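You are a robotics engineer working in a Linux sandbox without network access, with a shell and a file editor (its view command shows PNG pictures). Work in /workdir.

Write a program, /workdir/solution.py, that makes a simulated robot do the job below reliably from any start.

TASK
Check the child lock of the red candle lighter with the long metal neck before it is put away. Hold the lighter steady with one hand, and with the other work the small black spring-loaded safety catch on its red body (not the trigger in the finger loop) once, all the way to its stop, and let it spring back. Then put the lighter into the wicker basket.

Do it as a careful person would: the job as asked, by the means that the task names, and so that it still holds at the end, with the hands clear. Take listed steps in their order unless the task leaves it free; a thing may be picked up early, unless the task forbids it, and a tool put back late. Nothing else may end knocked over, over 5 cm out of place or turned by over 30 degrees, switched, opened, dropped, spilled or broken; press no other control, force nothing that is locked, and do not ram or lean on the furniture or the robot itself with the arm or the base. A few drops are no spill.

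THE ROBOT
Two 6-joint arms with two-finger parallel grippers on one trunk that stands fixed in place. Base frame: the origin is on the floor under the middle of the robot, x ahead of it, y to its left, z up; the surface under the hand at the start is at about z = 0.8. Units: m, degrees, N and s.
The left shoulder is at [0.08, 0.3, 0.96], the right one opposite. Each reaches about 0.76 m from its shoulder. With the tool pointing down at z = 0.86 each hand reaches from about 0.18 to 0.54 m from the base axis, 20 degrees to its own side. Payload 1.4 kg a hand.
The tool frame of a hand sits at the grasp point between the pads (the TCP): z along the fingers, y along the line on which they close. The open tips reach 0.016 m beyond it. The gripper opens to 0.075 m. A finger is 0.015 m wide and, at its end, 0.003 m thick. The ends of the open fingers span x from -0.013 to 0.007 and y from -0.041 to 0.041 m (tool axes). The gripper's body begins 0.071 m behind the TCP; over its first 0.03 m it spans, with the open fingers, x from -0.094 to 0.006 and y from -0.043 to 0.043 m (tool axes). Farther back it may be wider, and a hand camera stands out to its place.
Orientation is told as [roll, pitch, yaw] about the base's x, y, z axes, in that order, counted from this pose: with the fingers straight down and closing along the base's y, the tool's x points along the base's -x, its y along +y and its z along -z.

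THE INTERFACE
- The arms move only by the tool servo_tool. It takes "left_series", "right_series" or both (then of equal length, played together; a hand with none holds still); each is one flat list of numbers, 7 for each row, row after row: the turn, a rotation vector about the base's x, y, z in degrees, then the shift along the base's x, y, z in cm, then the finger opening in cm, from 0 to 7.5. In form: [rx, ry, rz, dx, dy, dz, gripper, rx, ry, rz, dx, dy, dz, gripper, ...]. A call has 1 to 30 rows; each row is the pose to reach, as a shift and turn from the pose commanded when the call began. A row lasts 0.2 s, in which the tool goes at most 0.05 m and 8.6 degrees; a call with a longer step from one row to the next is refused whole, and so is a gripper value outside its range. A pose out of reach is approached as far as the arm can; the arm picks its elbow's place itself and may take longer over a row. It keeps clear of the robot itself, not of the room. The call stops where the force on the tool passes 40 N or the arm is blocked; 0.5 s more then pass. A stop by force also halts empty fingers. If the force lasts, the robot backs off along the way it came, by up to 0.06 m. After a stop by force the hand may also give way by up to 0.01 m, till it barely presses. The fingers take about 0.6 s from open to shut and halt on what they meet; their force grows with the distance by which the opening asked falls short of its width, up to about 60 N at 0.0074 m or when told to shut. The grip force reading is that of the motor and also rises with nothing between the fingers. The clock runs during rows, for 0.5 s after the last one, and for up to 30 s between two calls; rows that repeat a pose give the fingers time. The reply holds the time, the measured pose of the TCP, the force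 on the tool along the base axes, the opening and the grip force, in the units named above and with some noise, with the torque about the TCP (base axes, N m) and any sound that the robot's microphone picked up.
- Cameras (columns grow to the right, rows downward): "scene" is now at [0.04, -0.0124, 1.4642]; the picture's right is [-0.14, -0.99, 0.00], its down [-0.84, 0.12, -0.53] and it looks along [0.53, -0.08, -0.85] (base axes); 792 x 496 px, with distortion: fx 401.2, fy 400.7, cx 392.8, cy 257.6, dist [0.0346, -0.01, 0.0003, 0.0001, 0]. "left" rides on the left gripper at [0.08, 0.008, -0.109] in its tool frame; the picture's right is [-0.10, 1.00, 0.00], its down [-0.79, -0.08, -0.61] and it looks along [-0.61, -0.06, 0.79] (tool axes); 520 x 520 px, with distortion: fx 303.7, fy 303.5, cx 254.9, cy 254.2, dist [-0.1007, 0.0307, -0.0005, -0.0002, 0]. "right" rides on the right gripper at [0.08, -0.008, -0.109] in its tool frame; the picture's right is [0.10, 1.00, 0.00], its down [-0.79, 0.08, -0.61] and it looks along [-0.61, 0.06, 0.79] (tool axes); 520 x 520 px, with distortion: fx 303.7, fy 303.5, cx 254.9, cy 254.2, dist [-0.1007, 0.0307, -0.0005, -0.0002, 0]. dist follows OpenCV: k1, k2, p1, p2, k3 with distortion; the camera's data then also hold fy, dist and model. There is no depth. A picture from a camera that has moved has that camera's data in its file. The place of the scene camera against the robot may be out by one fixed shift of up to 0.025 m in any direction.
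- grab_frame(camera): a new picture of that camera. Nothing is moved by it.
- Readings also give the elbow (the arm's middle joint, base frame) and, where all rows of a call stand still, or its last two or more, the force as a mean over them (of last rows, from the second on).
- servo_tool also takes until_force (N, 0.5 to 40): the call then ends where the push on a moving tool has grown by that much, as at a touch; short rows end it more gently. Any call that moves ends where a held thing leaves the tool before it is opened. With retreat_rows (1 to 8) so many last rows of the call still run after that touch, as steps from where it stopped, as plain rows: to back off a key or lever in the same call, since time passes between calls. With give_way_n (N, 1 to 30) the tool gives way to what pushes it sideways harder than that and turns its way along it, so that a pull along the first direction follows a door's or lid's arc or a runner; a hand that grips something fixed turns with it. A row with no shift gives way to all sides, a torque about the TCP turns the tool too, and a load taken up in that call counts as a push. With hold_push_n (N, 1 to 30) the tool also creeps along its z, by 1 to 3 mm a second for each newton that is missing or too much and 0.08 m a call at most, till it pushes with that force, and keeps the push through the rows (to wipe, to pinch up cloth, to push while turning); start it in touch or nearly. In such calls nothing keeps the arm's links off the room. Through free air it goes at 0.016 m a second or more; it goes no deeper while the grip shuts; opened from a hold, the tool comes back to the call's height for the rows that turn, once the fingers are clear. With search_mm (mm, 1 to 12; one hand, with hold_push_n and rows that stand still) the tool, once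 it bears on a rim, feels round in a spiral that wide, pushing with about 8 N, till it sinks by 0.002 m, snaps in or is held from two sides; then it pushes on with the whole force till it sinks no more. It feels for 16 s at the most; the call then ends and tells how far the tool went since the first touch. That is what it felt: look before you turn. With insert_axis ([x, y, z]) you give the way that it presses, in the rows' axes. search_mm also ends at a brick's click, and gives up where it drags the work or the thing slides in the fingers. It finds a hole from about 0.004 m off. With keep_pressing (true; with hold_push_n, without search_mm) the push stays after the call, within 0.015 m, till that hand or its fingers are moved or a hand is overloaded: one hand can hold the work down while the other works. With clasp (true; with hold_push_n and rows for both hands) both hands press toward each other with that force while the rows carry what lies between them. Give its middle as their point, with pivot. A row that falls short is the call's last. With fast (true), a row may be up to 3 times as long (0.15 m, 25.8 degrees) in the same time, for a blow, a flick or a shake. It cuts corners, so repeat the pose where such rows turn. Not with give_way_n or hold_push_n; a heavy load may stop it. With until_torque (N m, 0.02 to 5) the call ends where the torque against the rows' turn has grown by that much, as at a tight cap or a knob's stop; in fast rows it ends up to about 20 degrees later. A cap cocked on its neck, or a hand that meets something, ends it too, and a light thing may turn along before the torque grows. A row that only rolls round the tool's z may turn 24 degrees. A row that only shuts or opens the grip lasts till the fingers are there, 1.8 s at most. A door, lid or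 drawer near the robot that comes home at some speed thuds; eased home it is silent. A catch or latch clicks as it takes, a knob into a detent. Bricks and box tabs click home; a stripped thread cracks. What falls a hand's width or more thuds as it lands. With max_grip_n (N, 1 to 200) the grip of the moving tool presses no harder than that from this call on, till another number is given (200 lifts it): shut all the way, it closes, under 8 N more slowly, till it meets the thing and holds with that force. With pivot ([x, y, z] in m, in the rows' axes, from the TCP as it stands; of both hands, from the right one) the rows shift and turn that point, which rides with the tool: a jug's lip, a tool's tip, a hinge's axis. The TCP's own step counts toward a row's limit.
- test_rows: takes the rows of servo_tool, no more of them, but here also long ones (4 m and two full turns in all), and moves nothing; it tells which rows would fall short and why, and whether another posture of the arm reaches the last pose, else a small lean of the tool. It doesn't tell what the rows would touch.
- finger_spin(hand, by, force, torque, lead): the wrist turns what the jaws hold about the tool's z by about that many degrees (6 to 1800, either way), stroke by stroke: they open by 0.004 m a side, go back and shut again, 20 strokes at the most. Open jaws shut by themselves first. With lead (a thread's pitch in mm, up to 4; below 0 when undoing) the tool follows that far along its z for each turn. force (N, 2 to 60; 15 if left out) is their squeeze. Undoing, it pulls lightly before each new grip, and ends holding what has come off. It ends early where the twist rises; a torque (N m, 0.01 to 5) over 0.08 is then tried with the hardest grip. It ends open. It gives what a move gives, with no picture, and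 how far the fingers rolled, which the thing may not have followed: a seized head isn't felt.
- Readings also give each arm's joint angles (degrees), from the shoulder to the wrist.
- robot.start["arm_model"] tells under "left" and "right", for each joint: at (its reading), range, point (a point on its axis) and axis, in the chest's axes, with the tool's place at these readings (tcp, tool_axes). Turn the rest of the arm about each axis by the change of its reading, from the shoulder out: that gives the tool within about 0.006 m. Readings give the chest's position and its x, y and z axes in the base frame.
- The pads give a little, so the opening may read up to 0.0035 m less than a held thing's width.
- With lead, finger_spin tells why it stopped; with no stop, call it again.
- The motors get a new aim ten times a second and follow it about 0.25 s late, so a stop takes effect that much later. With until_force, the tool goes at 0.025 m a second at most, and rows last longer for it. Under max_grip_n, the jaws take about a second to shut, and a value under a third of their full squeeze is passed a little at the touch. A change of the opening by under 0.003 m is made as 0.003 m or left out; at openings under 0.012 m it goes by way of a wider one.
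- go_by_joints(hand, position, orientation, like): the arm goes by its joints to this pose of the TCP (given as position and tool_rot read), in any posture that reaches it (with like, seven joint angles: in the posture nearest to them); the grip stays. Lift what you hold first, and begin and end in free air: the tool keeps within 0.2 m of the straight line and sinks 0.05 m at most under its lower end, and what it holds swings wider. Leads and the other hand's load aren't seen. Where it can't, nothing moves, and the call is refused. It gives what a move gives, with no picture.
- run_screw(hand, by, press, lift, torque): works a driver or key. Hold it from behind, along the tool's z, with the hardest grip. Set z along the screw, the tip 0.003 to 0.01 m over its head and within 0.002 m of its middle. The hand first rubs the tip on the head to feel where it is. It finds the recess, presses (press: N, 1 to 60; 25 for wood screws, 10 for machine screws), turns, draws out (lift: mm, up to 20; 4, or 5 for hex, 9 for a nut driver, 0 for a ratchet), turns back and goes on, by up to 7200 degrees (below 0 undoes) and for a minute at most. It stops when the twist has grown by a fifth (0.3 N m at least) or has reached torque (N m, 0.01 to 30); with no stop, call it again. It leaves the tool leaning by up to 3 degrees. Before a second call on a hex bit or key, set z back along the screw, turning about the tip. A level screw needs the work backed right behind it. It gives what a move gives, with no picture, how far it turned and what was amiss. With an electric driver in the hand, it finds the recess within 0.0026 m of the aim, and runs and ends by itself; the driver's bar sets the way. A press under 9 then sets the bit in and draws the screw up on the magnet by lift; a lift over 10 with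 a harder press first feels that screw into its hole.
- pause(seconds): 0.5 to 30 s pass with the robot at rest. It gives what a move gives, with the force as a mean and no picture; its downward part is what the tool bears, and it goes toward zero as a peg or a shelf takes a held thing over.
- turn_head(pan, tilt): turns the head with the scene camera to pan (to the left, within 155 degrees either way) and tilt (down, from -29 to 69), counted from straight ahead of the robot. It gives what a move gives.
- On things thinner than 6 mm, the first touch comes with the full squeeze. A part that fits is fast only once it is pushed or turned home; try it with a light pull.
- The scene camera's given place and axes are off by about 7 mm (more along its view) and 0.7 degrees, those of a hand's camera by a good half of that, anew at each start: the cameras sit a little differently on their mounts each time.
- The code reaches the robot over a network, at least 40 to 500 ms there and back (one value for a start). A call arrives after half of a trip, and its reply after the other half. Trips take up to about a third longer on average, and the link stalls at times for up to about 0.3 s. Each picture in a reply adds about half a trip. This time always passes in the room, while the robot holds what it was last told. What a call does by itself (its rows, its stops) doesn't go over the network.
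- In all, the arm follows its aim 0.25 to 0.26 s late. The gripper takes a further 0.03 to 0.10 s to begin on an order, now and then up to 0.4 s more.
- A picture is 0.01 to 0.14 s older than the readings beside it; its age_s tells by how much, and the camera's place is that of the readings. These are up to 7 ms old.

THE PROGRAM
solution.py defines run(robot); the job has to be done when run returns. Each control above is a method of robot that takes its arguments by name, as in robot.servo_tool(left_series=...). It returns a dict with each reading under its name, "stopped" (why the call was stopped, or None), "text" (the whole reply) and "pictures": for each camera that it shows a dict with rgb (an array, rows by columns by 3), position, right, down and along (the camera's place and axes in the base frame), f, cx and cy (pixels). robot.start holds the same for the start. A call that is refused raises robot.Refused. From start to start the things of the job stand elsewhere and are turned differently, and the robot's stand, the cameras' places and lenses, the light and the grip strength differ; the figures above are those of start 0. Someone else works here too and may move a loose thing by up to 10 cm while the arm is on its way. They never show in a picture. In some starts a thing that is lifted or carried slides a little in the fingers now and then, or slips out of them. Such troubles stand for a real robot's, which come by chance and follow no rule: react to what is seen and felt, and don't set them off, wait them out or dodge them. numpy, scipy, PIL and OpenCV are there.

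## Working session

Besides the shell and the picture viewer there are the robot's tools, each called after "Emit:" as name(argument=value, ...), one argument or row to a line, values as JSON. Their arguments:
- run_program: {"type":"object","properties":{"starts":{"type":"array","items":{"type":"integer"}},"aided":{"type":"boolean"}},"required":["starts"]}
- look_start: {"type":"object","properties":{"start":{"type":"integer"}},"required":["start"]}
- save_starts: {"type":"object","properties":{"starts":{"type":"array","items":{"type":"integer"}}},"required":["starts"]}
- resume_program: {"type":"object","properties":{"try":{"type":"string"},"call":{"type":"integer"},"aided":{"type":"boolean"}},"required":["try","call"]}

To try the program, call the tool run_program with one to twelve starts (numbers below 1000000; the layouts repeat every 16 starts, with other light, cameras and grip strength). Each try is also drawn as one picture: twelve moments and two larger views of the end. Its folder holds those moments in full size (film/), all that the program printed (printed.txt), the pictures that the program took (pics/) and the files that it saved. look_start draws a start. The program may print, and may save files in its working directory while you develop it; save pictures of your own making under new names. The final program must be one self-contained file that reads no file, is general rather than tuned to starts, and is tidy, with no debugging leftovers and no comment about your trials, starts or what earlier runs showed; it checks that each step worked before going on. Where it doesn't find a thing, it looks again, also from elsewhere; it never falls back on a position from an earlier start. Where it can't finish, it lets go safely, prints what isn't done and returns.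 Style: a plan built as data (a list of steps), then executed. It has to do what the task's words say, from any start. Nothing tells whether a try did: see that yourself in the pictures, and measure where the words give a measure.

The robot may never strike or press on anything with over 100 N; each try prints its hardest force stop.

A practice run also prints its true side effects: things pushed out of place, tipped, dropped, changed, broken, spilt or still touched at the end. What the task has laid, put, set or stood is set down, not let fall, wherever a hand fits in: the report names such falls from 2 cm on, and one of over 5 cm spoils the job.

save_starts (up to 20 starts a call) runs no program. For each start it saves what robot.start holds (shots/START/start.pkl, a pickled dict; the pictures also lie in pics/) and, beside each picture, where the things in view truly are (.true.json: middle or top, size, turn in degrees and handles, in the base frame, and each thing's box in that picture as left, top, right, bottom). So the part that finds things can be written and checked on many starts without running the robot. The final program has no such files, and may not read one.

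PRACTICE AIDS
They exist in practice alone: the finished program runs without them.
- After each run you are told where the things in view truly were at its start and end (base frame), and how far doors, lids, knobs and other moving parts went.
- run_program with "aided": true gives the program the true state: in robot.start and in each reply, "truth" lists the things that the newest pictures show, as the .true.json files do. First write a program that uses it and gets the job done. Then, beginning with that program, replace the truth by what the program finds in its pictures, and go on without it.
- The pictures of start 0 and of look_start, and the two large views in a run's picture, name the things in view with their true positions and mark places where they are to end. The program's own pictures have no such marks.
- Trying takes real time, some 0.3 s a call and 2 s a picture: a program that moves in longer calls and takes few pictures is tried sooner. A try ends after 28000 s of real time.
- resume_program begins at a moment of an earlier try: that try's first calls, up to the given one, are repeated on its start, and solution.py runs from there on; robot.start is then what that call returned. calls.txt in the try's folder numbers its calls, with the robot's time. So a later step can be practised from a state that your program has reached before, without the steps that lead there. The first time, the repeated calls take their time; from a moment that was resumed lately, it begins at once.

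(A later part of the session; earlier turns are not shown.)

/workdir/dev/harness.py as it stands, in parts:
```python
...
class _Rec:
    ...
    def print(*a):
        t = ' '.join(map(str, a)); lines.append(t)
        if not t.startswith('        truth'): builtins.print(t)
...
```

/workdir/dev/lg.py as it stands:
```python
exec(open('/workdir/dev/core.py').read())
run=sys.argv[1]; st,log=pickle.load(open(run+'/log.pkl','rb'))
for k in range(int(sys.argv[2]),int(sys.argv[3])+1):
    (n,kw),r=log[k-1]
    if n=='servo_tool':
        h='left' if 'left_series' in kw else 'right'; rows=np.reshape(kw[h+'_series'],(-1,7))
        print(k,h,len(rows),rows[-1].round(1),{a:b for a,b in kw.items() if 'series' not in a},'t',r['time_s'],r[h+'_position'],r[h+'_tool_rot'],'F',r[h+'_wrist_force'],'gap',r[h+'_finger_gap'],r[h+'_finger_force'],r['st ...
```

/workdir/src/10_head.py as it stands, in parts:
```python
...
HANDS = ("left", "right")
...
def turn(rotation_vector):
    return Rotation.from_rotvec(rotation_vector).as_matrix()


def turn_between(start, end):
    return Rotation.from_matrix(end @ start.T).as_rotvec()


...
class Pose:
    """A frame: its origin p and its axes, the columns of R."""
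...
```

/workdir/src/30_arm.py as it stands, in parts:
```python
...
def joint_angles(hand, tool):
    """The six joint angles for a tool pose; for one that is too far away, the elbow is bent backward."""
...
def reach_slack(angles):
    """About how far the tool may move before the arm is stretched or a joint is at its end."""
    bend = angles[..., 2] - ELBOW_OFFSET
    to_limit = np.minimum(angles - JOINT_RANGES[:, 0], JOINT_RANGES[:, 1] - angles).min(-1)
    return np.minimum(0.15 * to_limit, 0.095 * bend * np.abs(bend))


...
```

View /workdir/dev/a.png

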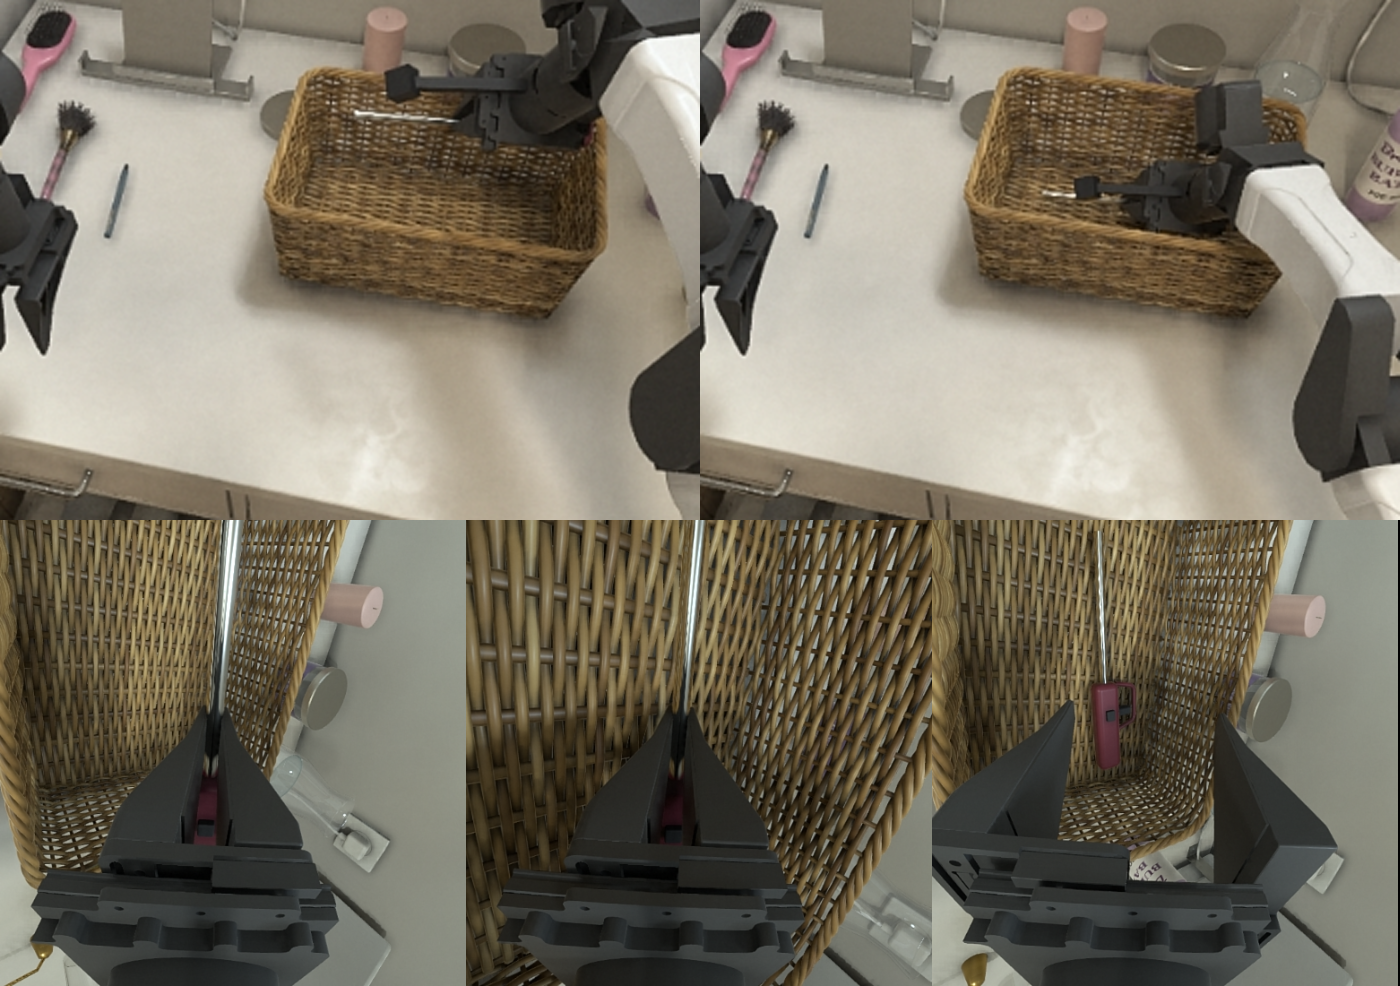

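Emit:
run_program(
  starts=[33],
  aided=true,
)

```text
start 33: the program ran to its end; ended at 99 s after 69 calls; force stops 0; side effects: none; picture: runs/019_start33/film.png
truly, at the start (base frame, m): candle lighter middle [0.382, -0.088, 0.81], turned -115.0 degrees; lighter safety button middle [0.415, -0.049, 0.823], slid to -0.0 (shut 0.0, open 0.012); wicker basket middle [0.67, -0.02, 0.865], turned 90.0 degrees; candle snuffer middle [0.452, -0.45, 0.824], turned 0.0 degrees; first table drawer middle [0.504, 0.367, 0.682], slid to 0.0 (shut 0.0, open 0.34); sponge middle [0.62, -0.37, 0.816]; stylus middle [0.643, 0.37, 0.805], turned 8.0 degrees; lighter trigger middle [0.395, -0.038, 0.81], slid to -0.0 (shut 0.0, open 0.008); second table drawer middle [0.504, -0.105, 0.682], slid to 0.0 (shut 0.0, open 0.34); drinking glass middle [0.6, -0.55, 0.855], turned 0.0 degrees; lid middle [0.63, 0.55, 0.848], turned -80.0 degrees; clay mask jar middle [0.63, 0.55, 0.825], turned -80.0 degrees; third table drawer middle [0.504, -0.577, 0.682], slid to 0.0 (shut 0.0, open 0.34); screw-top bubble bath bottle middle [0.79, -0.32, 0.891], turned -90.0 degrees; lid middle [0.79, -0.32, 0.978], turned -90.0 degrees
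truly, at the end (base frame, m): candle lighter middle [0.698, -0.023, 0.818], turned -102.0 degrees; lighter safety button middle [0.721, 0.022, 0.831], slid to -0.0 (shut 0.0, open 0.012); wicker basket middle [0.67, -0.02, 0.865], turned 90.0 degrees; candle snuffer middle [0.452, -0.45, 0.824], turned 0.0 degrees; first table drawer middle [0.504, 0.367, 0.682], slid to 0.0 (shut 0.0, open 0.34); sponge middle [0.62, -0.37, 0.816]; stylus middle [0.643, 0.37, 0.805], turned 8.0 degrees; drinking glass middle [0.6, -0.55, 0.855], turned 0.0 degrees; second table drawer middle [0.504, -0.105, 0.682], slid to 0.0 (shut 0.0, open 0.34); third table drawer middle [0.504, -0.577, 0.682], slid to 0.0 (shut 0.0, open 0.34); makeup brush middle [0.69, 0.465, 0.816], turned 4.0 degrees
truly, parts that move: lighter safety button slides from 0 (shut) to 12 (open) mm: -0 at the start, -0 to 12 on the way, -0 at the end; first table drawer slides from 0 (shut) to 340 (open) mm: 0 at the start, 0 to 0 on the way, 0 at the end; lighter trigger slides from 0 (shut) to 8 (open) mm: -0 at the start, -0 to -0 on the way, -0 at the end; second table drawer slides from 0 (shut) to 340 (open) mm: 0 at the start, 0 to 0 on the way, 0 at the end; third table drawer slides from 0 (shut) to 340 (open) mm: 0 at the start, 0 to 0 on the way, 0 at the end
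Done.
```

```bash
cd /workdir && python dev/lg.py runs/018_start48 42 49 | cut -c1-230; python - <<'E'
exec(open('/workdir/dev/core.py').read())
st,log=pickle.load(open('runs/018_start48/log.pkl','rb'))
for k in (45,):
    (n,kw),r=log[k-1]
    print(r['text'][:900])
    print(np.reshape(kw['right_series'],(-1,7)).round(1))
E
```

```text
42 right 3 [ 0.   0.   0.  -0.1 -0.   4.9  0. ] {} t 56.2 [0.3066, 0.0752, 0.8601] [-3.6, 4.6, 96.5] F [1.0, 0.7, -2.2] gap 0.0074 60.0 
45 right 30 [  57.4    6.4 -163.5   28.    -5.7   14.9    0. ] {} t 63.7 [0.5653, 0.0297, 1.0252] [34.5, -2.7, -69.5] F [-0.9, -0.2, -0.4] gap 0.0074 60.5 
46 right 30 [-52.3  -4.5 158.5 -25.6   4.8 -16.1   0. ] {} t 70.8 [0.3143, 0.0768, 0.8539] [-1.0, 3.4, 95.4] F [-2.4, -5.0, -2.7] gap 0.0074 60.5 
47 right 1 [0. 0. 0. 0. 0. 0. 0.] {} t 71.6 [0.3141, 0.0771, 0.854] [-1.0, 3.4, 95.4] F [0.3, -0.5, -1.5] gap 0.0074 60.1 
48 right 9 [ 0.3 -3.3  1.2 -0.5  0.1 -4.5  0. ] {} t 74.0 [0.3108, 0.0754, 0.8232] [-5.0, 4.3, 96.6] F [2.6, 7.0, 4.4] gap 0.0074 59.8 
49 right 4 [0.  0.  0.  0.  0.  0.9 0. ] {} t 75.3 [0.3103, 0.075, 0.8237] [-4.9, 4.4, 96.6] F [-1.6, -2.4, -0.3] gap 0.0074 59.8 
time_s: 63.7
left_position: [0.3323, 0.3293, 0.9328]
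left_tool_rot: [-0.6, -0.3, -1.0]
left_wrist_force: [-1.6, -0.5, -1.1]
left_moment: [-0.04, -0.06, -0.03]
left_finger_gap: 0.0403
left_finger_force: 0.1
left_joint angles: [-5.4, 10.6, 0.0, 103.7, 65.4, 89.4, -6.4]
left_elbow: [0.128, 0.306, 1.2192]
right_position: [0.5653, 0.0297, 1.0252]
right_tool_rot: [34.5, -2.7, -69.5]
right_wrist_force: [-0.9, -0.2, -0.4]
right_moment: [-0.09, 0.04, 0.07]
right_finger_gap: 0.0074
right_finger_force: 60.5
right_joint angles: [31.3, 57.7, 0.0, 16.4, 72.1, 98.3, 97.4]
right_elbow: [0.2681, -0.174, 1.1009]
right hand out of reach, approached as far as the arm can: row 30 (row 30: the arm can't take that pose from this posture; short by 0.018 m and 6.0 degrees)
right joints allow a turn about the tool's z of: [0.0, 0.0]
chest position: [-0.0, 0.0, 0.9601]
chest axes: [[1.0, 0.0, 0.0], [0.0, 1.0, 0.0]
[[   2.3   -2.2   -5.     2.2   -0.3    0.5    0. ]
 [   4.7   -4.4   -9.9    4.4   -0.6    1.1    0. ]
 [   7.    -6.4  -15.     6.4   -1.1    1.7    0. ]
 [   9.2   -8.4  -20.     8.4   -1.6    2.4    0. ]
 [  11.5  -10.3  -25.2   10.1   -2.1    3.1    0. ]
 [  13.8  -11.8  -30.4   11.5   -2.6    3.8    0. ]
 [  16.1  -13.1  -35.7   12.7   -3.     4.5    0. ]
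 [  18.3  -13.8  -41.1   13.4   -3.1    5.2    0. ]
 [  20.4  -14.1  -46.6   13.7   -3.1    5.9    0. ]
 [  22.4  -13.9  -52.1   13.7   -2.8    6.5    0. ]
 [  24.3  -13.2  -57.7   13.4   -2.4    7.     0. ]
 [  25.9  -12.4  -63.4   13.1   -1.9    7.5    0. ]
 [  27.5  -11.6  -69.1   13.    -1.4    7.9    0. ]
 [  29.2  -11.   -74.7   13.2   -1.1    8.3    0. ]
 [  31.   -10.5  -80.4   13.8   -1.     8.7    0. ]
 [  32.9  -10.2  -85.9   14.7   -1.     9.1    0. ]
 [  34.9  -10.   -91.5   15.7   -1.2    9.6    0. ]
 [  37.1   -9.9  -97.    16.9   -1.6   10.1    0. ]
 [  39.4   -9.6 -102.4   18.1   -2.    10.7    0. ]
 [  41.7   -9.1 -107.9   19.2   -2.4   11.4    0. ]
 [  44.    -8.4 -113.3   20.3   -2.8   12.1    0. ]
 [  46.2   -7.3 -118.7   21.1   -3.2   12.8    0. ]
 [  48.1   -5.9 -124.2   21.8   -3.5   13.5    0. ]
 [  49.9   -4.2 -129.7   22.4   -3.7   14.2    0. ]
 [  51.3   -2.3 -135.3   22.9   -3.8   14.7    0. ]
 [  52.6   -0.2 -140.9   23.4   -3.9   15.1    0. ]
 [  53.6    1.8 -146.6   24.2   -4.1   15.3    0. ]
 [  54.7    3.5 -152.2   25.2   -4.4   15.3    0. ]
 [  56.     5.1 -157.9   26.5   -5.    15.2    0. ]
 [  57.4    6.4 -163.5   28.    -5.7   14.9    0. ]]
```

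```bash
cd /workdir && cat > dev/mkprobe.py <<'E'
# makes a solution.py that replays calls a..b of a try, printing the truth after each
exec(open('/workdir/dev/core.py').read())
run,a,b=sys.argv[1],int(sys.argv[2]),int(sys.argv[3])
st,log=pickle.load(open(run+'/log.pkl','rb'))
calls=[log[k-1][0] for k in range(a,b+1) if log[k-1][0][0]=='servo_tool']
open('/workdir/solution.py','w').write('''
import numpy as np
CALLS=%r
def show(robot,tag):
    for cam in ('scene',):
        r=robot.grab_frame(camera=cam)
    r=robot.grab_frame(camera='left' if 'left_series' in CALLS[0][1] else 'right')
    T={t['name']:t for t in r.get('truth') or []}
    print(tag,[(n,T[n]['centre'],T[n].get('yaw'),T[n].get('tilt')) for n in ('candle lighter','lighter safety button','wicker basket') if n in T])
def run(robot):
    show(robot,'start')
    for n,kw in CALLS:
        h='left' if 'left_series' in kw else 'right'
        r=getattr(robot,n)(**kw)
        print('  ',r[h+'_position'],r[h+'_tool_rot'],r[h+'_wrist_force'],r[h+'_finger_gap'])
        show(robot,'')
''' % calls)
E
python dev/mkprobe.py runs/018_start33 82 88
```

```text
(no output)
```

Emit:
resume_program(
  try="018_start33",
  call=81,
  aided=true,
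)

```text
start 33: the program ran to its end; ended at 127 s after 17 calls; force stops 0; side effects: candle lighter was let fall 2 cm into its place; picture: runs/020_start33/film.png
truly, at the start (base frame, m): candle lighter middle [0.382, -0.088, 0.81], turned -115.0 degrees; lighter safety button middle [0.415, -0.049, 0.823], slid to -0.0 (shut 0.0, open 0.012); wicker basket middle [0.67, -0.02, 0.865], turned 90.0 degrees; candle snuffer middle [0.452, -0.45, 0.824], turned 0.0 degrees; first table drawer middle [0.504, 0.367, 0.682], slid to 0.0 (shut 0.0, open 0.34); sponge middle [0.62, -0.37, 0.816]; stylus middle [0.643, 0.37, 0.805], turned 8.0 degrees; lighter trigger middle [0.395, -0.038, 0.81], slid to -0.0 (shut 0.0, open 0.008); second table drawer middle [0.504, -0.105, 0.682], slid to 0.0 (shut 0.0, open 0.34); drinking glass middle [0.6, -0.55, 0.855], turned 0.0 degrees; lid middle [0.63, 0.55, 0.848], turned -80.0 degrees; clay mask jar middle [0.63, 0.55, 0.825], turned -80.0 degrees; third table drawer middle [0.504, -0.577, 0.682], slid to 0.0 (shut 0.0, open 0.34); screw-top bubble bath bottle middle [0.79, -0.32, 0.891], turned -90.0 degrees; lid middle [0.79, -0.32, 0.978], turned -90.0 degrees
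truly, at the end (base frame, m): candle lighter middle [0.72, -0.024, 0.818], turned 106.0 degrees; lighter safety button middle [0.721, -0.075, 0.831], slid to -0.0 (shut 0.0, open 0.012); wicker basket middle [0.675, -0.019, 0.865], turned 91.0 degrees; lighter trigger middle [0.743, -0.07, 0.818], slid to -0.0 (shut 0.0, open 0.008); first table drawer middle [0.504, 0.367, 0.682], slid to 0.0 (shut 0.0, open 0.34); water carafe middle [0.9, -0.19, 0.895], turned 0.0 degrees; lid middle [0.79, -0.32, 0.978], turned -90.0 degrees; candle lid middle [0.95, -0.06, 0.877], turned -90.0 degrees; second table drawer middle [0.504, -0.105, 0.682], slid to 0.0 (shut 0.0, open 0.34); screw-top bubble bath bottle middle [0.79, -0.32, 0.891], turned -90.0 degrees; stylus middle [0.643, 0.37, 0.805], turned 8.0 degrees; candle lid middle [0.85, 0.18, 0.806], turned 0.0 degrees; jar candle middle [0.95, -0.06, 0.839], turned -90.0 degrees; sponge middle [0.62, -0.37, 0.816]; pillar candle middle [0.97, 0.08, 0.845], turned 0.0 degrees; lid middle [0.63, 0.55, 0.848], turned -80.0 degrees
truly, parts that move: lighter safety button slides from 0 (shut) to 12 (open) mm: -0 at the start, -0 to 12 on the way, -0 at the end; first table drawer slides from 0 (shut) to 340 (open) mm: 0 at the start, 0 to 0 on the way, 0 at the end; lighter trigger slides from 0 (shut) to 8 (open) mm: -0 at the start, -0 to -0 on the way, -0 at the end; second table drawer slides from 0 (shut) to 340 (open) mm: 0 at the start, 0 to 0 on the way, 0 at the end; third table drawer slides from 0 (shut) to 340 (open) mm: 0 at the start, 0 to 0 on the way, 0 at the end
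start [('candle lighter', [0.66, -0.05, 0.973], 102.0, 35), ('lighter safety button', [0.652, -0.102, 0.968], None, None), ('wicker basket', [0.675, -0.019, 0.865], 91.0, 0)]
   [0.675, -0.0216, 0.8836] [40.0, 11.6, -77.4] [-2.8, -1.1, 0.4] 0.0073
 [('candle lighter', [0.693, -0.038, 0.875], 103.0, 39), ('lighter safety button', [0.685, -0.089, 0.869], None, None), ('wicker basket', [0.675, -0.019, 0.865], 91.0, 0)]
   [0.6945, -0.0129, 0.8513] [42.8, 11.3, -76.3] [-7.7, -3.6, 2.8] 0.0073
 [('candle lighter', [0.713, -0.031, 0.845], 101.0, 37), ('lighter safety button', [0.704, -0.082, 0.842], None, None), ('wicker basket', [0.675, -0.019, 0.865], 91.0, 0)]
   [0.6902, -0.0144, 0.8513] [41.3, 11.1, -76.6] [-7.7, -2.4, 0.9] 0.0073
 [('candle lighter', [0.708, -0.032, 0.844], 101.0, 36), ('lighter safety button', [0.699, -0.084, 0.842], None, None), ('wicker basket', [0.675, -0.019, 0.865], 91.0, 0)]
   [0.6905, -0.0155, 0.8502] [41.3, 11.0, -76.7] [4.9, 2.3, -0.8] 0.0281
 [('candle lighter', [0.72, -0.024, 0.818], 106.0, 0), ('lighter safety button', [0.721, -0.075, 0.831], None, None), ('wicker basket', [0.675, -0.019, 0.865], 91.0, 0)]
   [0.6399, -0.0324, 0.9843] [36.8, 11.3, -77.4] [-0.9, -0.6, -2.7] 0.0281
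 [('candle lighter', [0.72, -0.024, 0.818], 106.0, 0), ('lighter safety button', [0.721, -0.075, 0.831], None, None), ('wicker basket', [0.675, -0.019, 0.865], 91.0, 0)]
```

```bash
cd /workdir && cut -c1-200 runs/018_start33/dbg.txt | head -36; python dev/lg.py runs/018_start33 2 52 | cut -c1-170
```

```text
[0] == find the lighter and the basket
[1] survey lighter [ 0.414 -0.068  0.81 ] -115.4 up 1 basket [ 0.686 -0.009  0.8  ] 90.1 edge 0.311
[1] == make room for both hands
[1] check ('check', 'left', -1) slack -50
[1] shift ('shift', 'right', 1) [-34.5  51.1   0. ] -0.0
Trouble in 'make room for both hands': the lighter isn't where it was last seen
[5] == find the lighter and the basket
[6] survey lighter [ 0.433 -0.135  0.81 ] -119.5 up 1 basket [ 0.686 -0.009  0.8  ] 90.0 edge 0.312
[6] == make room for both hands
[6] check ('check', 'left', -1) slack -48
[6] shift ('shift', 'right', 1) [28.8 39.3  0. ] -52.0
[8] first sight right q 0.92 error [14.1  6.4 -0.5] shift [14.1  6.4 -0.5] twist [-0.007  0.956  0.003]
[9] unmoved? [-0.38   0.13  -0.039]
[9] room [ 75.3  59.2 338.3]
[14] touch [-1.7  0.3 -1. ] strain 7 F [2.7, 1.9, 4.3]
[15] shows 0.9949399 0.0
[18] bear down 0.015 strain 15 [1.9, 1.0, 6.9]
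[23] survey lighter [ 0.466 -0.092  0.81 ] -170.7 up 1 basket [ 0.685 -0.009  0.8  ] 90.0 edge 0.311
[23] check ('check', 'left', -1) slack 24
[23] == hold the lighter steady
[25] first sight left q 0.83 error [20.1 25.  -9.2] shift [20.1 25.  -9.2] twist [3.7 2.3 1.2]
[26] unmoved? None
[28] unmoved? [ 0.015  0.053 -0.072]
[29] room [ 49.  155.1  76.2]
[31] sight left q 0.70 offset [ 5.5 -3.4  0.1] twist [4.2 1.5 0.8] tip [119.4 -10.4  -4. ]
[33] sight left q 0.64 offset [10.5  2.4 -2.4] twist [4.4 1.3 0.5] tip [123.6   2.9  19.5]
[35] sight left q 0.64 offset [0.421 0.628 0.216] twist [4.6 1.3 0.4] tip [115.8  -0.5  10. ]
[37] touch [0.3 3.  5.7] strain 23 F [0.3, -3.5, 9.8]
[38] shows 0.8638275 0.0
[40] == set the fingers at the catch
[42] first sight right q 0.79 error [14.5  1.5 -2.6] shift [28.6  8.  -3.1] twist [-0.754  0.467  0.423]
[42] room [42.9  7.5 21.9]
[50] touch [-1.6 -0.1  4. ] strain 10 lean [-0.173  0.789 -0.281] F [-0.4, 1.4, 1.9]
[52] touch [-0.821  0.295  0.929] strain 14 lean [0.065 0.302 0.05 ] F [-2.7, 0.5, 2.0]
[53] == slide the catch to its stop
[57] catch 12.6 q 0.70 gap 0.0274 grip 53.0 tip [-14.4   0.1   9.8]
2 left 4 [-0.1  0.5 -0.  -7.   2.8  4.5  7.5] {} t 3.4 [0.3319, 0.3288, 0.9289] [0.2, -0.1, 0.0] F [2.8, 0.1, 0.1] gap 0.0749 0.0 
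3 right 12 [ 0.2  0.5 64.   0.1 20.1 -0.8  4. ] {} t 6.4 [0.4001, -0.0993, 0.8783] [-0.4, -0.5, 64.1] F [-4.1, -2.6, -0.9] gap 0.0399 0.1 
5 right 12 [  0.1   0.7 -64.1  -7.  -23.1   5.2   4. ] {} t 10.2 [0.3315, -0.329, 0.9262] [0.2, 0.9, 1.0] F [3.0, 0.7, 0.6] gap 0.0399 0.1 
7 right 11 [ 0.3 -0.9 59.5  8.4 16.5 -5.   4. ] {} t 14.5 [0.4115, -0.1667, 0.8795] [0.2, -0.4, 59.3] F [-4.7, -1.4, -0.8] gap 0.0399 0.0 
10 right 3 [-0.4 -0.9  1.2 -1.  -0.4 -4.5  4. ] {} t 16.7 [0.407, -0.1688, 0.8376] [-0.9, -1.4, 60.5] F [0.9, -0.6, 1.1] gap 0.0399 0.1 
12 right 2 [-0.3  0.6 -0.2 -0.6 -0.3 -0.3  4. ] {} t 18.0 [0.3992, -0.1726, 0.8303] [-0.4, -0.4, 60.6] F [2.7, 0.5, 1.2] gap 0.0399 0.1 
14 right 6 [ 0.7 -0.8  0.3  0.2 -0.  -2.1  4. ] {} t 20.1 [0.4025, -0.1714, 0.816] [-0.9, -1.3, 60.8] F [2.7, 1.9, 4.3] gap 0.0399 0.1 
16 right 3 [0. 0. 0. 0. 0. 0. 0.] {'max_grip_n': 200} t 21.6 [0.4024, -0.1715, 0.8159] [-0.8, -1.4, 60.9] F [1.3, 0.1, 4.3] gap 0.0073 53.7 
17 right 21 [  0.    0.  -51.9   1.3   6.4   2.2   0. ] {} t 26.4 [0.4129, -0.1088, 0.8305] [-0.6, -1.0, 9.3] F [-4.6, -3.4, -1.9] gap 0.0073 54.0 
18 right 7 [ 1.2 -0.3 -0.3  0.2  0.2 -3.   0. ] {} t 28.4 [0.4199, -0.1061, 0.816] [0.1, -2.4, 9.0] F [1.9, 1.0, 6.9] gap 0.0073 54.0 
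19 right 4 [0.  0.  0.  0.  0.  0.9 0. ] {} t 29.8 [0.4198, -0.1061, 0.8165] [0.1, -2.4, 9.0] F [-0.1, 0.8, 2.9] gap 0.0073 54.0 
20 right 3 [0. 0. 0. 0. 0. 0. 4.] {'max_grip_n': 200} t 31.2 [0.4206, -0.109, 0.8168] [0.1, -2.3, 9.2] F [0.6, -0.5, 2.6] gap 0.0403 0.1 
21 right 3 [ 0.3  0.9 -0.2 -0.5  0.2  6.6  4. ] {} t 32.4 [0.4109, -0.109, 0.8681] [0.0, -0.1, 8.9] F [-0.2, -0.8, -2.1] gap 0.0403 0.1 
22 right 10 [  0.7  -1.3  -8.8  -8.1 -22.1   6.2   4. ] {} t 35.3 [0.3303, -0.3249, 0.9351] [1.2, -1.2, -0.1] F [5.6, 1.4, 2.3] gap 0.0403 0.0 
24 left 17 [  1.7 -30.    9.1   7.  -43.1  -5.4   4. ] {} t 40.3 [0.3981, -0.1008, 0.8838] [-1.1, -29.9, 9.3] F [-4.2, 6.5, -0.9] gap 0.0399 0.1 
27 left 17 [-1.4 29.9 -8.8 -6.8 43.1  4.6  4. ] {} t 45.5 [0.3331, 0.3291, 0.9215] [0.9, 0.3, 0.4] F [3.9, -0.4, -0.1] gap 0.0399 0.0 
29 left 17 [  0.6 -30.3   8.2   6.5 -43.   -3.8   4. ] {} t 49.8 [0.3957, -0.1013, 0.8893] [-1.7, -30.0, 8.8] F [-4.0, 6.9, -1.6] gap 0.0399 0.0 
30 left 5 [-2.7 -2.2 -0.4 -6.9 -3.4 -4.7  4. ] {} t 51.5 [0.3261, -0.1319, 0.8306] [-3.8, -31.3, 9.9] F [0.6, 2.1, -0.7] gap 0.0399 0.1 
32 left 2 [-1.6  0.2  1.   0.6 -0.9  1.2  4. ] {} t 52.7 [0.3346, -0.1442, 0.8515] [-7.3, -31.7, 12.7] F [-2.4, 4.3, -0.2] gap 0.0399 0.1 
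34 left 2 [ 0.9  1.4  1.1  0.8  0.4 -1.2  4. ] {} t 53.9 [0.3425, -0.1394, 0.8424] [-6.1, -30.6, 13.1] F [-3.0, 6.4, -0.3] gap 0.0399 0.0 
36 left 7 [-0.1  0.3  0.1  0.1 -0.  -2.8  4. ] {} t 56.1 [0.3436, -0.1425, 0.8282] [-6.4, -30.7, 13.2] F [-0.2, -1.7, 6.2] gap 0.0403 0.9 
37 left 4 [ 0.1  0.4  0.2 -0.   0.3 -1.   4. ] {} t 57.5 [0.3436, -0.1427, 0.8275] [-6.5, -30.7, 13.2] F [0.3, -3.5, 9.8] gap 0.0403 0.9 
39 left 5 [0.  0.  0.  0.  0.  1.6 4. ] {} t 59.3 [0.3438, -0.1424, 0.8284] [-6.6, -30.7, 13.2] F [-2.4, 1.2, 4.4] gap 0.0399 0.0 
40 left 3 [0. 0. 0. 0. 0. 0. 0.] {'max_grip_n': 200} t 60.7 [0.3433, -0.1383, 0.8278] [-5.5, -30.7, 12.7] F [-0.8, -1.8, 3.9] gap 0.0073 53.9 
41 right 17 [  6.7  -5.7 -79.   18.2  23.2  -4.1   5.4] {} t 65.2 [0.5089, -0.0948, 0.9094] [9.9, -1.5, -79.2] F [-7.2, -3.0, 1.7] gap 0.0541 0.1 
43 right 4 [ 2.   1.2 -1.5 -3.7 -0.5 -5.1  5.4] {} t 67.4 [0.4737, -0.0996, 0.8394] [8.1, -0.4, -80.7] F [6.6, 2.6, -0.6] gap 0.0541 0.1 
45 right 2 [ 2.2 -1.  -0.  -0.3 -0.1  2.   5.4] {} t 68.7 [0.4715, -0.0977, 0.8604] [9.8, 1.7, -80.7] F [2.4, 1.9, 0.5] gap 0.0541 0.0 
47 right 2 [ 0.2  0.5 -0.2 -0.  -0.5 -0.   5.4] {} t 70.0 [0.4716, -0.103, 0.8598] [9.4, 2.0, -81.2] F [3.3, 1.3, -0.7] gap 0.0541 0.1 
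49 right 7 [ 0.3  0.2  0.3 -0.  -0.  -2.8  5.4] {} t 72.3 [0.4726, -0.1025, 0.8415] [10.0, 2.6, -80.8] F [-0.4, 1.4, 1.9] gap 0.0541 0.0 
51 right 4 [-0.3  0.7  0.3 -0.1 -0.  -0.8  5.4] {} t 73.9 [0.4717, -0.1029, 0.8372] [9.8, 2.6, -80.6] F [-2.7, 0.5, 2.0] gap 0.0541 0.0 
```

```bash
cd /workdir && cat dev/core.py dev/ed.py; cat > dev/t10.py <<'E'
# commanded (summed rows) against read pose, per call
exec(open('/workdir/dev/core.py').read())
import glob
def reading(r,h):
    return Pose(np.array(r[h+'_position']),Rotation.from_euler('xyz',r[h+'_tool_rot'],degrees=True).as_matrix()@np.diag([-1.,1,-1]))
for run in sorted(glob.glob(sys.argv[1])):
    st,log=pickle.load(open(run+'/log.pkl','rb'))
    cmd={h:reading(st,h) for h in HANDS}
    for k,((n,kw),r) in enumerate(log,1):
        if n!='servo_tool': continue
        h='left' if 'left_series' in kw else 'right'; rows=np.reshape(kw[h+'_series'],(-1,7))
        P=[Pose(cmd[h].p+x[3:6]/100,turn(np.radians(x[:3]))@cmd[h].R) for x in rows]
        sl=[reach_slack(joint_angles(h,p)) for p in P]
        cmd[h]=P[-1]; m=reading(r,h)
        oor='out of reach' in r['text']
        if len(sys.argv)>2 or oor or min(sl)<0.006: print(run[5:],k,h,len(rows),'off',((cmd[h].p-m.p)*1000).round(0),np.degrees(turn_between(m.R,cmd[h].R)).round(1),'minslack %.0f@%d'%(min(sl)*1000,np.argmin(sl)+1),'read slack %.0f'%(1000*reach_slack(joint_angles(h,m))),'OOR' if oor else '',(r['stopped'] or '')[:30])
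E
python dev/t10.py runs/018_start48 v | sed -n 14,40p; python dev/t10.py 'runs/01[5-9]_*'
```

```text
import glob,pickle,json,time,sys
for _f in sorted(glob.glob('/workdir/src/[1-8]*.py')): exec(compile(open(_f).read(),_f,'exec'))
def toolof(d,h): return Pose(np.array(d[h+'_position']),Rotation.from_euler('xyz',d[h+'_tool_rot'],degrees=True).as_matrix()@np.diag([-1.,1,-1]))
def shot(i): return pickle.load(open(f'/workdir/shots/{i}/start.pkl','rb')),{o['name']:o for o in json.load(open(f'/workdir/shots/{i}/pics/000_scene.true.json'))['things']}
def truepose(o): 
    P=Pose.level(*o['centre'][:2],0.8105,np.radians(o['yaw'])); return Pose(P.outer([-0.017,0.0135,0]),P.R)
def tile(T,cols):
    H=max(i.shape[0] for i in T); W=max(i.shape[1] for i in T)
    T=[np.pad(t,((0,H-t.shape[0]),(0,W-t.shape[1]),(0,0))) for t in T]
    while len(T)%cols: T.append(np.zeros_like(T[0]))
    return np.vstack([np.hstack(T[i:i+cols]) for i in range(0,len(T),cols)])
np.set_printoptions(precision=4,suppress=True,linewidth=200)
def logpics(run):
    st,log=pickle.load(open(run+'/log.pkl','rb')); last=dict(st); out=[]
    for tag,r in log:
        last={**last,**r}
        for n,c in r.get('pictures',{}).items(): out.append((n,c,last))
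    return st,out
def overlay(red,S,pivot,scale=3,slide=0.0,pad=25):
    v=red.view; Tn=turn(S.twist); o=S.pose.inner(pivot+Tn@(v.pose.p-pivot))
    box=np.array(list(itertools.product((-0.11, 0.01), (-0.045, 0.02), (-0.01, 0.02))))
    uv=v.project(pivot+(S.pose.outer(box)-pivot)@Tn); lo=np.clip(uv.min(0)-pad,0,None).astype(int); hi=np.minimum(uv.max(0)+pad,v.rgb.shape[1::-1]).astype(int)
    im=cv2.resize(v.rgb[lo[1]:hi[1],lo[0]:hi[0],::-1].astype(np.uint8),None,fx=scale,fy=scale,interpolation=cv2.INTER_CUBIC)
    yy,xx=np.mgrid[:im.shape[0],:im.shape[1]]; px=np.stack([(xx+.5)/scale-.5+lo[0],(yy+.5)/scale-.5+lo[1]],-1).reshape(-1,2)
    r=v.rays(px)@Tn.T@S.pose.R
    c=CATCH_CENTRE+[slide,0,0]
    for f,cen,sp,col in ((red_parts_distance,np.zeros(3),0.011,(0,255,0)),(lambda q:box_distance(q-c,CATCH_HALF,CATCH_ROUNDING),c,0.004,(0,255,255))):
        m=(nearest_approach(f,o,r,cen,sp)<0).reshape(xx.shape); im[m^ndimage.binary_erosion(m)]=col
    h=cv2.resize(red.hidden[lo[1]:hi[1],lo[0]:hi[0]].astype(np.uint8),None,fx=scale,fy=scale,interpolation=0)>0; im[h^ndimage.binary_erosion(h)]=(255,128,0)
    p,b=red.outline(np.ones_like(red.mask))
    for q,bb in zip(p,b):
        x,y=np.round((q-lo+.5)*scale-.5).astype(int)
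        if 0<=x<im.shape[1] and 0<=y<im.shape[0]: im[y,x]=(255,0,0) if bb>0.8 else (255,255,255)
    return im
def sub(p, old, new, count=1):
    p='/workdir/src/'+p; s=open(p).read(); assert old in s, (p, old); open(p,'w').write(s.replace(old,new) if count==0 else s.replace(old,new,count))
def between(p, a, b, new):
    p='/workdir/src/'+p; s=open(p).read(); i=s.index(a); j=s.index(b,i) if b else len(s); open(p,'w').write(s[:i]+new+s[j:])
018_start48 24 right 3 off [-1. -4. -4.] [-1.   0.4  0.1] minslack 59@1 read slack 60  
018_start48 26 right 3 off [-2.  2. -4.] [0.1 0.5 0.1] minslack 59@1 read slack 58  
018_start48 28 right 3 off [ 3. -1.  7.] [ 0.5 -0.5 -0. ] minslack 31@3 read slack 32  
018_start48 29 right 13 off [0. 1. 1.] [ 0.3 -0.5  0.1] minslack 33@1 read slack 61  
018_start48 30 left 3 off [18.  3. -9.] [ 2.  -4.3  0.2] minslack 94@1 read slack 94  
018_start48 31 left 3 off [3. 1. 2.] [ 0.3 -0.9 -0. ] minslack 100@1 read slack 115  
018_start48 32 left 16 off [1. 2. 0.] [0.4 0.4 0.7] minslack 58@15 read slack 59  
018_start48 34 right 19 off [-2.  1. -2.] [-0.8 -0.2  0.3] minslack 17@18 read slack 19  
018_start48 36 right 3 off [-1.  3.  7.] [ 0.7 -0.8 -0.1] minslack 35@1 read slack 50  
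018_start48 38 right 5 off [-2.  1. -3.] [ 0.1  0.4 -0.1] minslack 52@1 read slack 54  
018_start48 40 right 3 off [-1.  1. -0.] [ 0.2  0.2 -0.1] minslack 54@1 read slack 54  
018_start48 41 right 3 off [-2.  1. -2.] [ 0.2  0.2 -0.1] minslack 54@1 read slack 54  
018_start48 42 right 3 off [-0.  4. 11.] [ 1.2 -0.4 -0.3] minslack 31@2 read slack 33  
018_start48 45 right 30 off [21. -8. -5.] [ 3.2  0.8 -5.9] minslack -6@30 read slack 0 OOR 
018_start48 46 right 30 off [16. -6.  5.] [ 1.2 -0.6 -5.4] minslack -1@1 read slack 28  
018_start48 47 right 1 off [16. -7.  4.] [ 1.2 -0.6 -5.4] minslack 27@1 read slack 28  
018_start48 48 right 9 off [ 15.  -4. -10.] [ 2.3  0.2 -5.6] minslack 32@1 read slack 56  
018_start48 49 right 4 off [15. -4. -2.] [ 2.4  0.1 -5.6] minslack 56@2 read slack 56  
018_start48 50 right 3 off [15. -5. -1.] [ 2.   0.1 -5.7] minslack 56@1 read slack 56  
018_start48 51 right 3 off [15. -6.  3.] [ 2.  -0.2 -5.8] minslack 24@3 read slack 22  
018_start48 52 right 18 off [16. -7. -1.] [ 0.3 -1.5 -6.5] minslack 26@1 read slack 60  
018_start48 54 left 14 off [ 2. -1. -3.] [ 0.5 -0.3 -0.5] minslack 59@1 read slack 67  
018_start48 56 left 3 off [ 0.  3. -5.] [ 0.7  0.2 -0.3] minslack 77@1 read slack 84  
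018_start48 58 left 2 off [ 1.  1. -0.] [-0.1  0.  -0.1] minslack 84@1 read slack 83  
018_start48 60 left 5 off [-1.  2. -5.] [0.1 0.6 0.1] minslack 88@1 read slack 95  
018_start48 62 left 3 off [ 3.  2. -5.] [ 0.3 -0.3 -0.1] minslack 97@1 read slack 94  
018_start48 63 left 3 off [ 4. -0.  6.] [-0.4 -1.  -0.1] minslack 75@2 read slack 76  
015_start1 83 right 10 off [ -15.    0. -275.] [-0.2  3.8  0.1] minslack -33@10 read slack 17  
015_start1 84 right 2 off [ -11.    2. -257.] [0.3 2.4 0. ] minslack -23@1 read slack 16  
015_start1 87 right 3 off [ -12.    3. -259.] [0.3 2.7 0.2] minslack -23@1 read slack 16 OOR 
015_start1 88 right 6 off [  -7.    5. -231.] [0.9 2.  0.4] minslack 0@1 read slack 35  
015_start5 49 right 12 off [  -5.    0. -148.] [-2.9 -3.1 -0.4] minslack 111@1 read slack 65 OOR 
015_start5 51 right 2 off [  -5.    2. -144.] [-2.6 -4.2 -0.5] minslack 132@1 read slack 65 OOR 
015_start5 53 right 12 off [  -6.    3. -189.] [-2.5 -5.5 -0.7] minslack 134@1 read slack 65 OOR 
015_start5 55 right 2 off [  -7.    4. -185.] [-2.4 -6.8 -0.8] minslack 154@1 read slack 65 OOR 
015_start5 57 right 12 off [  -7.    6. -230.] [-2.3 -8.1 -1. ] minslack 136@12 read slack 66 OOR 
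015_start5 59 right 2 off [  -8.    7. -226.] [-2.3 -9.4 -1.3] minslack 139@1 read slack 66 OOR 
015_start5 61 right 12 off [  -8.    8. -271.] [ -2.2 -10.7  -1.5] minslack 118@12 read slack 66 OOR 
015_start5 84 right 13 off [ -11.    9. -318.] [ -1.3 -11.1  -1.2] minslack 98@13 read slack 66 OOR 
015_start5 88 right 13 off [ -14.   11. -367.] [ -0.6 -11.   -1.1] minslack 73@13 read slack 66 OOR 
015_start5 92 right 12 off [ -17.   12. -414.] [  0.5 -11.1  -1. ] minslack 46@12 read slack 66 OOR 
015_start5 96 right 13 off [ -19.   13. -462.] [  1.3 -11.6  -0.9] minslack 14@13 read slack 66 OOR 
015_start5 119 right 12 off [ -27.   12. -506.] [  2.8 -12.3  -0.9] minslack -25@12 read slack 67 OOR 
015_start5 121 right 2 off [ -25.   15. -499.] [  3.9 -12.9  -0.8] minslack -17@1 read slack 68  
015_start5 123 right 2 off [ -25.   14. -501.] [  3.9 -12.5  -0.9] minslack -8@1 read slack 70  
015_start5 125 right 13 off [ -28.   12. -537.] [  2.8 -11.2  -0.6] minslack -96@13 read slack 80 OOR 
015_start5 126 right 10 off [ -30.   10. -573.] [ 1.8 -9.8 -0.2] minslack -126@10 read slack 81 OOR 
015_start5 128 right 2 off [ -29.   12. -569.] [  2.1 -10.1  -0.1] minslack -119@1 read slack 71  
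015_start5 130 right 12 off [ -29.   10. -602.] [  2.1 -10.2  -0.2] minslack -146@12 read slack 76 OOR 
015_start5 131 right 9 off [ -30.    8. -635.] [  2.1 -10.3  -0.3] minslack -163@9 read slack 76 OOR 
015_start5 133 right 2 off [ -25.   11. -623.] [  3.  -11.7  -0.4] minslack -155@1 read slack 71  
015_start5 135 right 2 off [ -25.   10. -624.] [  2.6 -11.6  -0.4] minslack -148@1 read slack 70  
015_start5 137 right 13 off [ -26.    8. -652.] [  1.9 -10.7  -0.3] minslack -173@13 read slack 83  stopped in row 13 (right hand)
015_start5 138 right 8 off [ -25.    9. -680.] [  1.8 -10.7  -0.2] minslack -204@8 read slack 80  stopped in row 6 (right hand):
015_start5 140 right 2 off [ -26.    8. -683.] [  1.7 -10.6  -0.2] minslack -209@1 read slack 81  
015_start5 141 right 3 off [ -27.    6. -683.] [  1.7 -10.8  -0.2] minslack -209@1 read slack 79  
015_start5 142 right 3 off [ -27.    2. -684.] [  0.9 -10.6  -0.5] minslack -209@1 read slack 81  
015_start5 143 right 3 off [ -27.    2. -684.] [  0.9 -10.6  -0.5] minslack -209@1 read slack 81  
015_start5 145 right 3 off [ -28.    7. -684.] [  2.  -10.5  -0.4] minslack -209@1 read slack 79  
015_start5 147 right 3 off [ -27.    7. -672.] [  2.4 -11.1  -0.2] minslack -182@1 read slack 59  
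015_start5 148 right 11 off [ -29.    6. -678.] [  2.  -10.8  -1.9] minslack -149@1 read slack 67  
015_start5 153 right 17 off [ -27.    8. -682.] [10.6  2.2 -0.9] minslack -166@16 read slack 90  
015_start5 155 right 3 off [ -28.    5. -684.] [ 9.9  2.2 -0.8] minslack -201@2 read slack 111  
015_start5 157 right 12 off [ -28.    5. -713.] [10.1  1.5 -1.1] minslack -253@12 read slack 118  stopped in row 8 (right hand):
015_start5 158 right 8 off [ -26.    8. -743.] [10.8  0.9 -1.1] minslack -286@8 read slack 117  stopped in row 5 (right hand):
015_start5 160 right 3 off [ -27.    7. -743.] [10.7  0.9 -1.1] minslack -286@1 read slack 117  
015_start5 161 right 3 off [ -27.    7. -735.] [10.8  0.9 -1.3] minslack -263@1 read slack 101  
015_start5 164 right 12 off [ -29.    4. -743.] [9.  2.  3.6] minslack -224@1 read slack 11  
015_start5 167 right 2 off [ -27.    4. -729.] [10.7  0.5  3.2] minslack -179@1 read slack 17  
015_start5 168 right 5 off [ -28.    3. -740.] [9.6 1.6 3.7] minslack -329@4 read slack 27  
015_start5 169 right 9 off [ -33.    0. -765.] [8.7 4.1 3.7] minslack -401@8 read slack 24  
015_start5 170 right 2 off [ -28.    3. -750.] [9.6 2.7 3.5] minslack -386@1 read slack 22  
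015_start5 173 right 3 off [ -32.    3. -753.] [9.4 3.6 3.5] minslack -386@1 read slack 21  
015_start5 174 right 6 off [ -31.    7. -735.] [10.5  1.7  3. ] minslack -354@1 read slack 22  
015_start5 175 right 3 off [ -30.    7. -738.] [10.4  1.7  3. ] minslack -187@1 read slack 21  
015_start5 177 right 18 off [ -31.    6. -741.] [  1.4 -10.6  -1.8] minslack -168@17 read slack 67  
016_start9 48 right 13 off [ 165. -149.   82.] [ -3.7 -15.9   2.9] minslack 5@12 read slack 25  stopped in row 5 (right hand):
016_start9 49 right 3 off [ 166. -149.   84.] [ -3.6 -16.1   2.9] minslack 5@1 read slack 26  
016_start9 50 right 17 off [ 166. -151.   91.] [-15.7   1.9   5.1] minslack -111@16 read slack 62  
016_start9 63 right 3 off [ 167. -151.   91.] [-15.8   1.9   5. ] minslack -111@1 read slack 62  
016_start9 65 right 20 off [ 166. -151.   89.] [ -0.3 -16.1   5.9] minslack -108@1 read slack 21  
016_start9 69 right 3 off [ 154. -115.   77.] [  1.9 -13.1   6.4] minslack 35@3 read slack 0 OOR 
016_start9 70 right 21 off [ 158. -116.   84.] [-14.3  -1.4   5.1] minslack -83@18 read slack 63  
016_start9 72 right 20 off [ 157. -112.   81.] [  3.  -15.2   3.7] minslack -79@1 read slack 42  
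016_start9 75 right 21 off [ 154. -114.   84.] [-14.3  -0.5   4.8] minslack -83@20 read slack 65  
016_start9 77 right 20 off [ 158. -113.   77.] [  1.4 -15.    4.3] minslack -79@1 read slack 45  
016_start9 87 right 13 off [ 156. -112.   83.] [  0.3 -15.6   2. ] minslack -95@12 read slack 15  
016_start9 90 right 2 off [ 157. -113.   82.] [  0.2 -15.8   2.2] minslack -92@1 read slack 16  
016_start9 91 right 6 off [ 159. -113.   80.] [  0.2 -15.8   2.2] minslack -84@1 read slack 34  
016_start9 92 right 10 off [ 155. -117.   71.] [ -0.8 -14.6   2. ] minslack -64@1 read slack 33  
016_start9 93 right 3 off [ 156. -116.   76.] [ -0.6 -14.9   2. ] minslack -63@1 read slack 32  
016_start9 96 right 3 off [ 153. -117.   74.] [ -0.7 -14.1   2.1] minslack -63@1 read slack 32  
016_start9 97 right 6 off [ 158. -113.   95.] [  0.8 -16.6   2.4] minslack -95@6 read slack 19  
016_start9 98 right 3 off [ 158. -114.   88.] [  0.5 -15.8   2.3] minslack -95@1 read slack 18  
016_start9 100 right 18 off [ 155. -115.   84.] [-14.7  -0.8   4.5] minslack -97@2 read slack 59  
017_start12 46 right 18 off [ 137. -119.   36.] [-16.9   3.7  -3.1] minslack -76@17 read slack 52  
017_start12 48 right 18 off [ 139. -118.   32.] [ -0.3 -17.1  -4.9] minslack -68@1 read slack 95  
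017_start12 59 right 12 off [ 142. -118.   34.] [  0.8 -17.7  -6.1] minslack -63@11 read slack 12  
017_start12 62 right 2 off [ 139. -118.   31.] [  0.5 -17.2  -5.3] minslack -56@1 read slack 16  
017_start12 63 right 6 off [ 141. -120.   35.] [  0.9 -17.6  -5.3] minslack -60@5 read slack 26  
017_start12 64 right 9 off [ 138. -122.   21.] [  0.7 -16.6  -5.8] minslack -70@7 read slack 17  
017_start12 65 right 4 off [ 138. -122.   29.] [  0.7 -16.6  -5.8] minslack -71@2 read slack 16  
017_start12 68 right 3 off [ 137. -122.   30.] [  0.7 -16.6  -5.8] minslack -71@1 read slack 16  
017_start12 69 right 6 off [ 136. -119.   46.] [  0.7 -17.5  -5.7] minslack -64@1 read slack 19  
017_start12 70 right 3 off [ 136. -119.   38.] [  0.4 -17.2  -5.7] minslack -58@1 read slack 16  
017_start12 72 right 19 off [ 135. -120.   35.] [-16.8   3.9  -3.7] minslack -82@18 read slack 47  
017_start9 68 right 13 off [ 163. -112.   87.] [ -0.2 -17.7   1.1] minslack 4@12 read slack 38  stopped in row 4 (right hand):
017_start9 69 right 3 off [ 163. -112.   88.] [ -0.2 -17.8   1.1] minslack 4@1 read slack 38  
017_start9 70 right 17 off [ 162. -112.   87.] [-17.4   0.1   2.4] minslack -99@16 read slack 59  
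017_start9 72 right 17 off [ 166. -111.   83.] [ -1.9 -17.5   3.1] minslack -99@1 read slack 33  
017_start9 82 right 12 off [ 168. -110.   86.] [ -0.1 -18.3   1.5] minslack -85@11 read slack 11  
017_start9 85 right 2 off [ 167. -112.   91.] [  0.9 -18.5   1. ] minslack -80@1 read slack 16  
017_start9 86 right 6 off [ 165. -112.   84.] [  0.3 -17.7   0.9] minslack -74@1 read slack 29  
017_start9 87 right 10 off [ 164. -113.   73.] [ -0.2 -17.2   0.8] minslack -64@1 read slack 25  
017_start9 88 right 3 off [ 164. -113.   79.] [ -0.3 -17.2   0.8] minslack -65@1 read slack 25  
017_start9 91 right 3 off [ 160. -114.   76.] [ -0.3 -16.4   0.8] minslack -65@1 read slack 23  
017_start9 92 right 6 off [ 163. -114.   88.] [ -0.2 -17.8   0.8] minslack -81@6 read slack 16  
017_start9 93 right 3 off [ 163. -113.   90.] [ -0.  -18.1   0.8] minslack -81@1 read slack 16  
017_start9 95 right 18 off [ 162. -112.   88.] [-17.4   0.    2. ] minslack -96@17 read slack 60  
018_start33 78 right 20 off [ 4. -3. -1.] [ 0.1  0.  -0.7] minslack 3@19 read slack 5  
018_start36 33 left 14 off [ 1.  0. -4.] [0.5 0.  0.2] minslack 4@13 read slack 4  
018_start36 47 left 3 off [ 0. -0.  2.] [-0.7  0.2  0.2] minslack 2@3 read slack 1  
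018_start36 63 right 14 off [1. 0. 3.] [-0.2 -0.5  0.2] minslack 5@13 read slack 7  
018_start48 45 right 30 off [21. -8. -5.] [ 3.2  0.8 -5.9] minslack -6@30 read slack 0 OOR 
018_start48 46 right 30 off [16. -6.  5.] [ 1.2 -0.6 -5.4] minslack -1@1 read slack 28  
018_start49 45 left 14 off [-15.  13.  -1.] [ 4.   3.9 -0. ] minslack -4@13 read slack 11  
018_start49 47 left 3 off [-15.  12.  -0.] [ 3.4  3.7 -0.1] minslack -1@1 read slack 9  
018_start49 49 left 2 off [-8.  5.  7.] [ 1.3  1.5 -0.1] minslack 5@1 read slack 12  
018_start49 63 left 3 off [-13.  14.  11.] [2.6 4.  0.1] minslack -20@3 read slack 6 OOR 
018_start49 64 left 14 off [1. 2. 7.] [-0.2 -0.3  0.2] minslack -4@1 read slack 53  
019_start33 26 left 13 off [-9.  9. -3.] [2.3 2.4 0.2] minslack 5@12 read slack 12  
```

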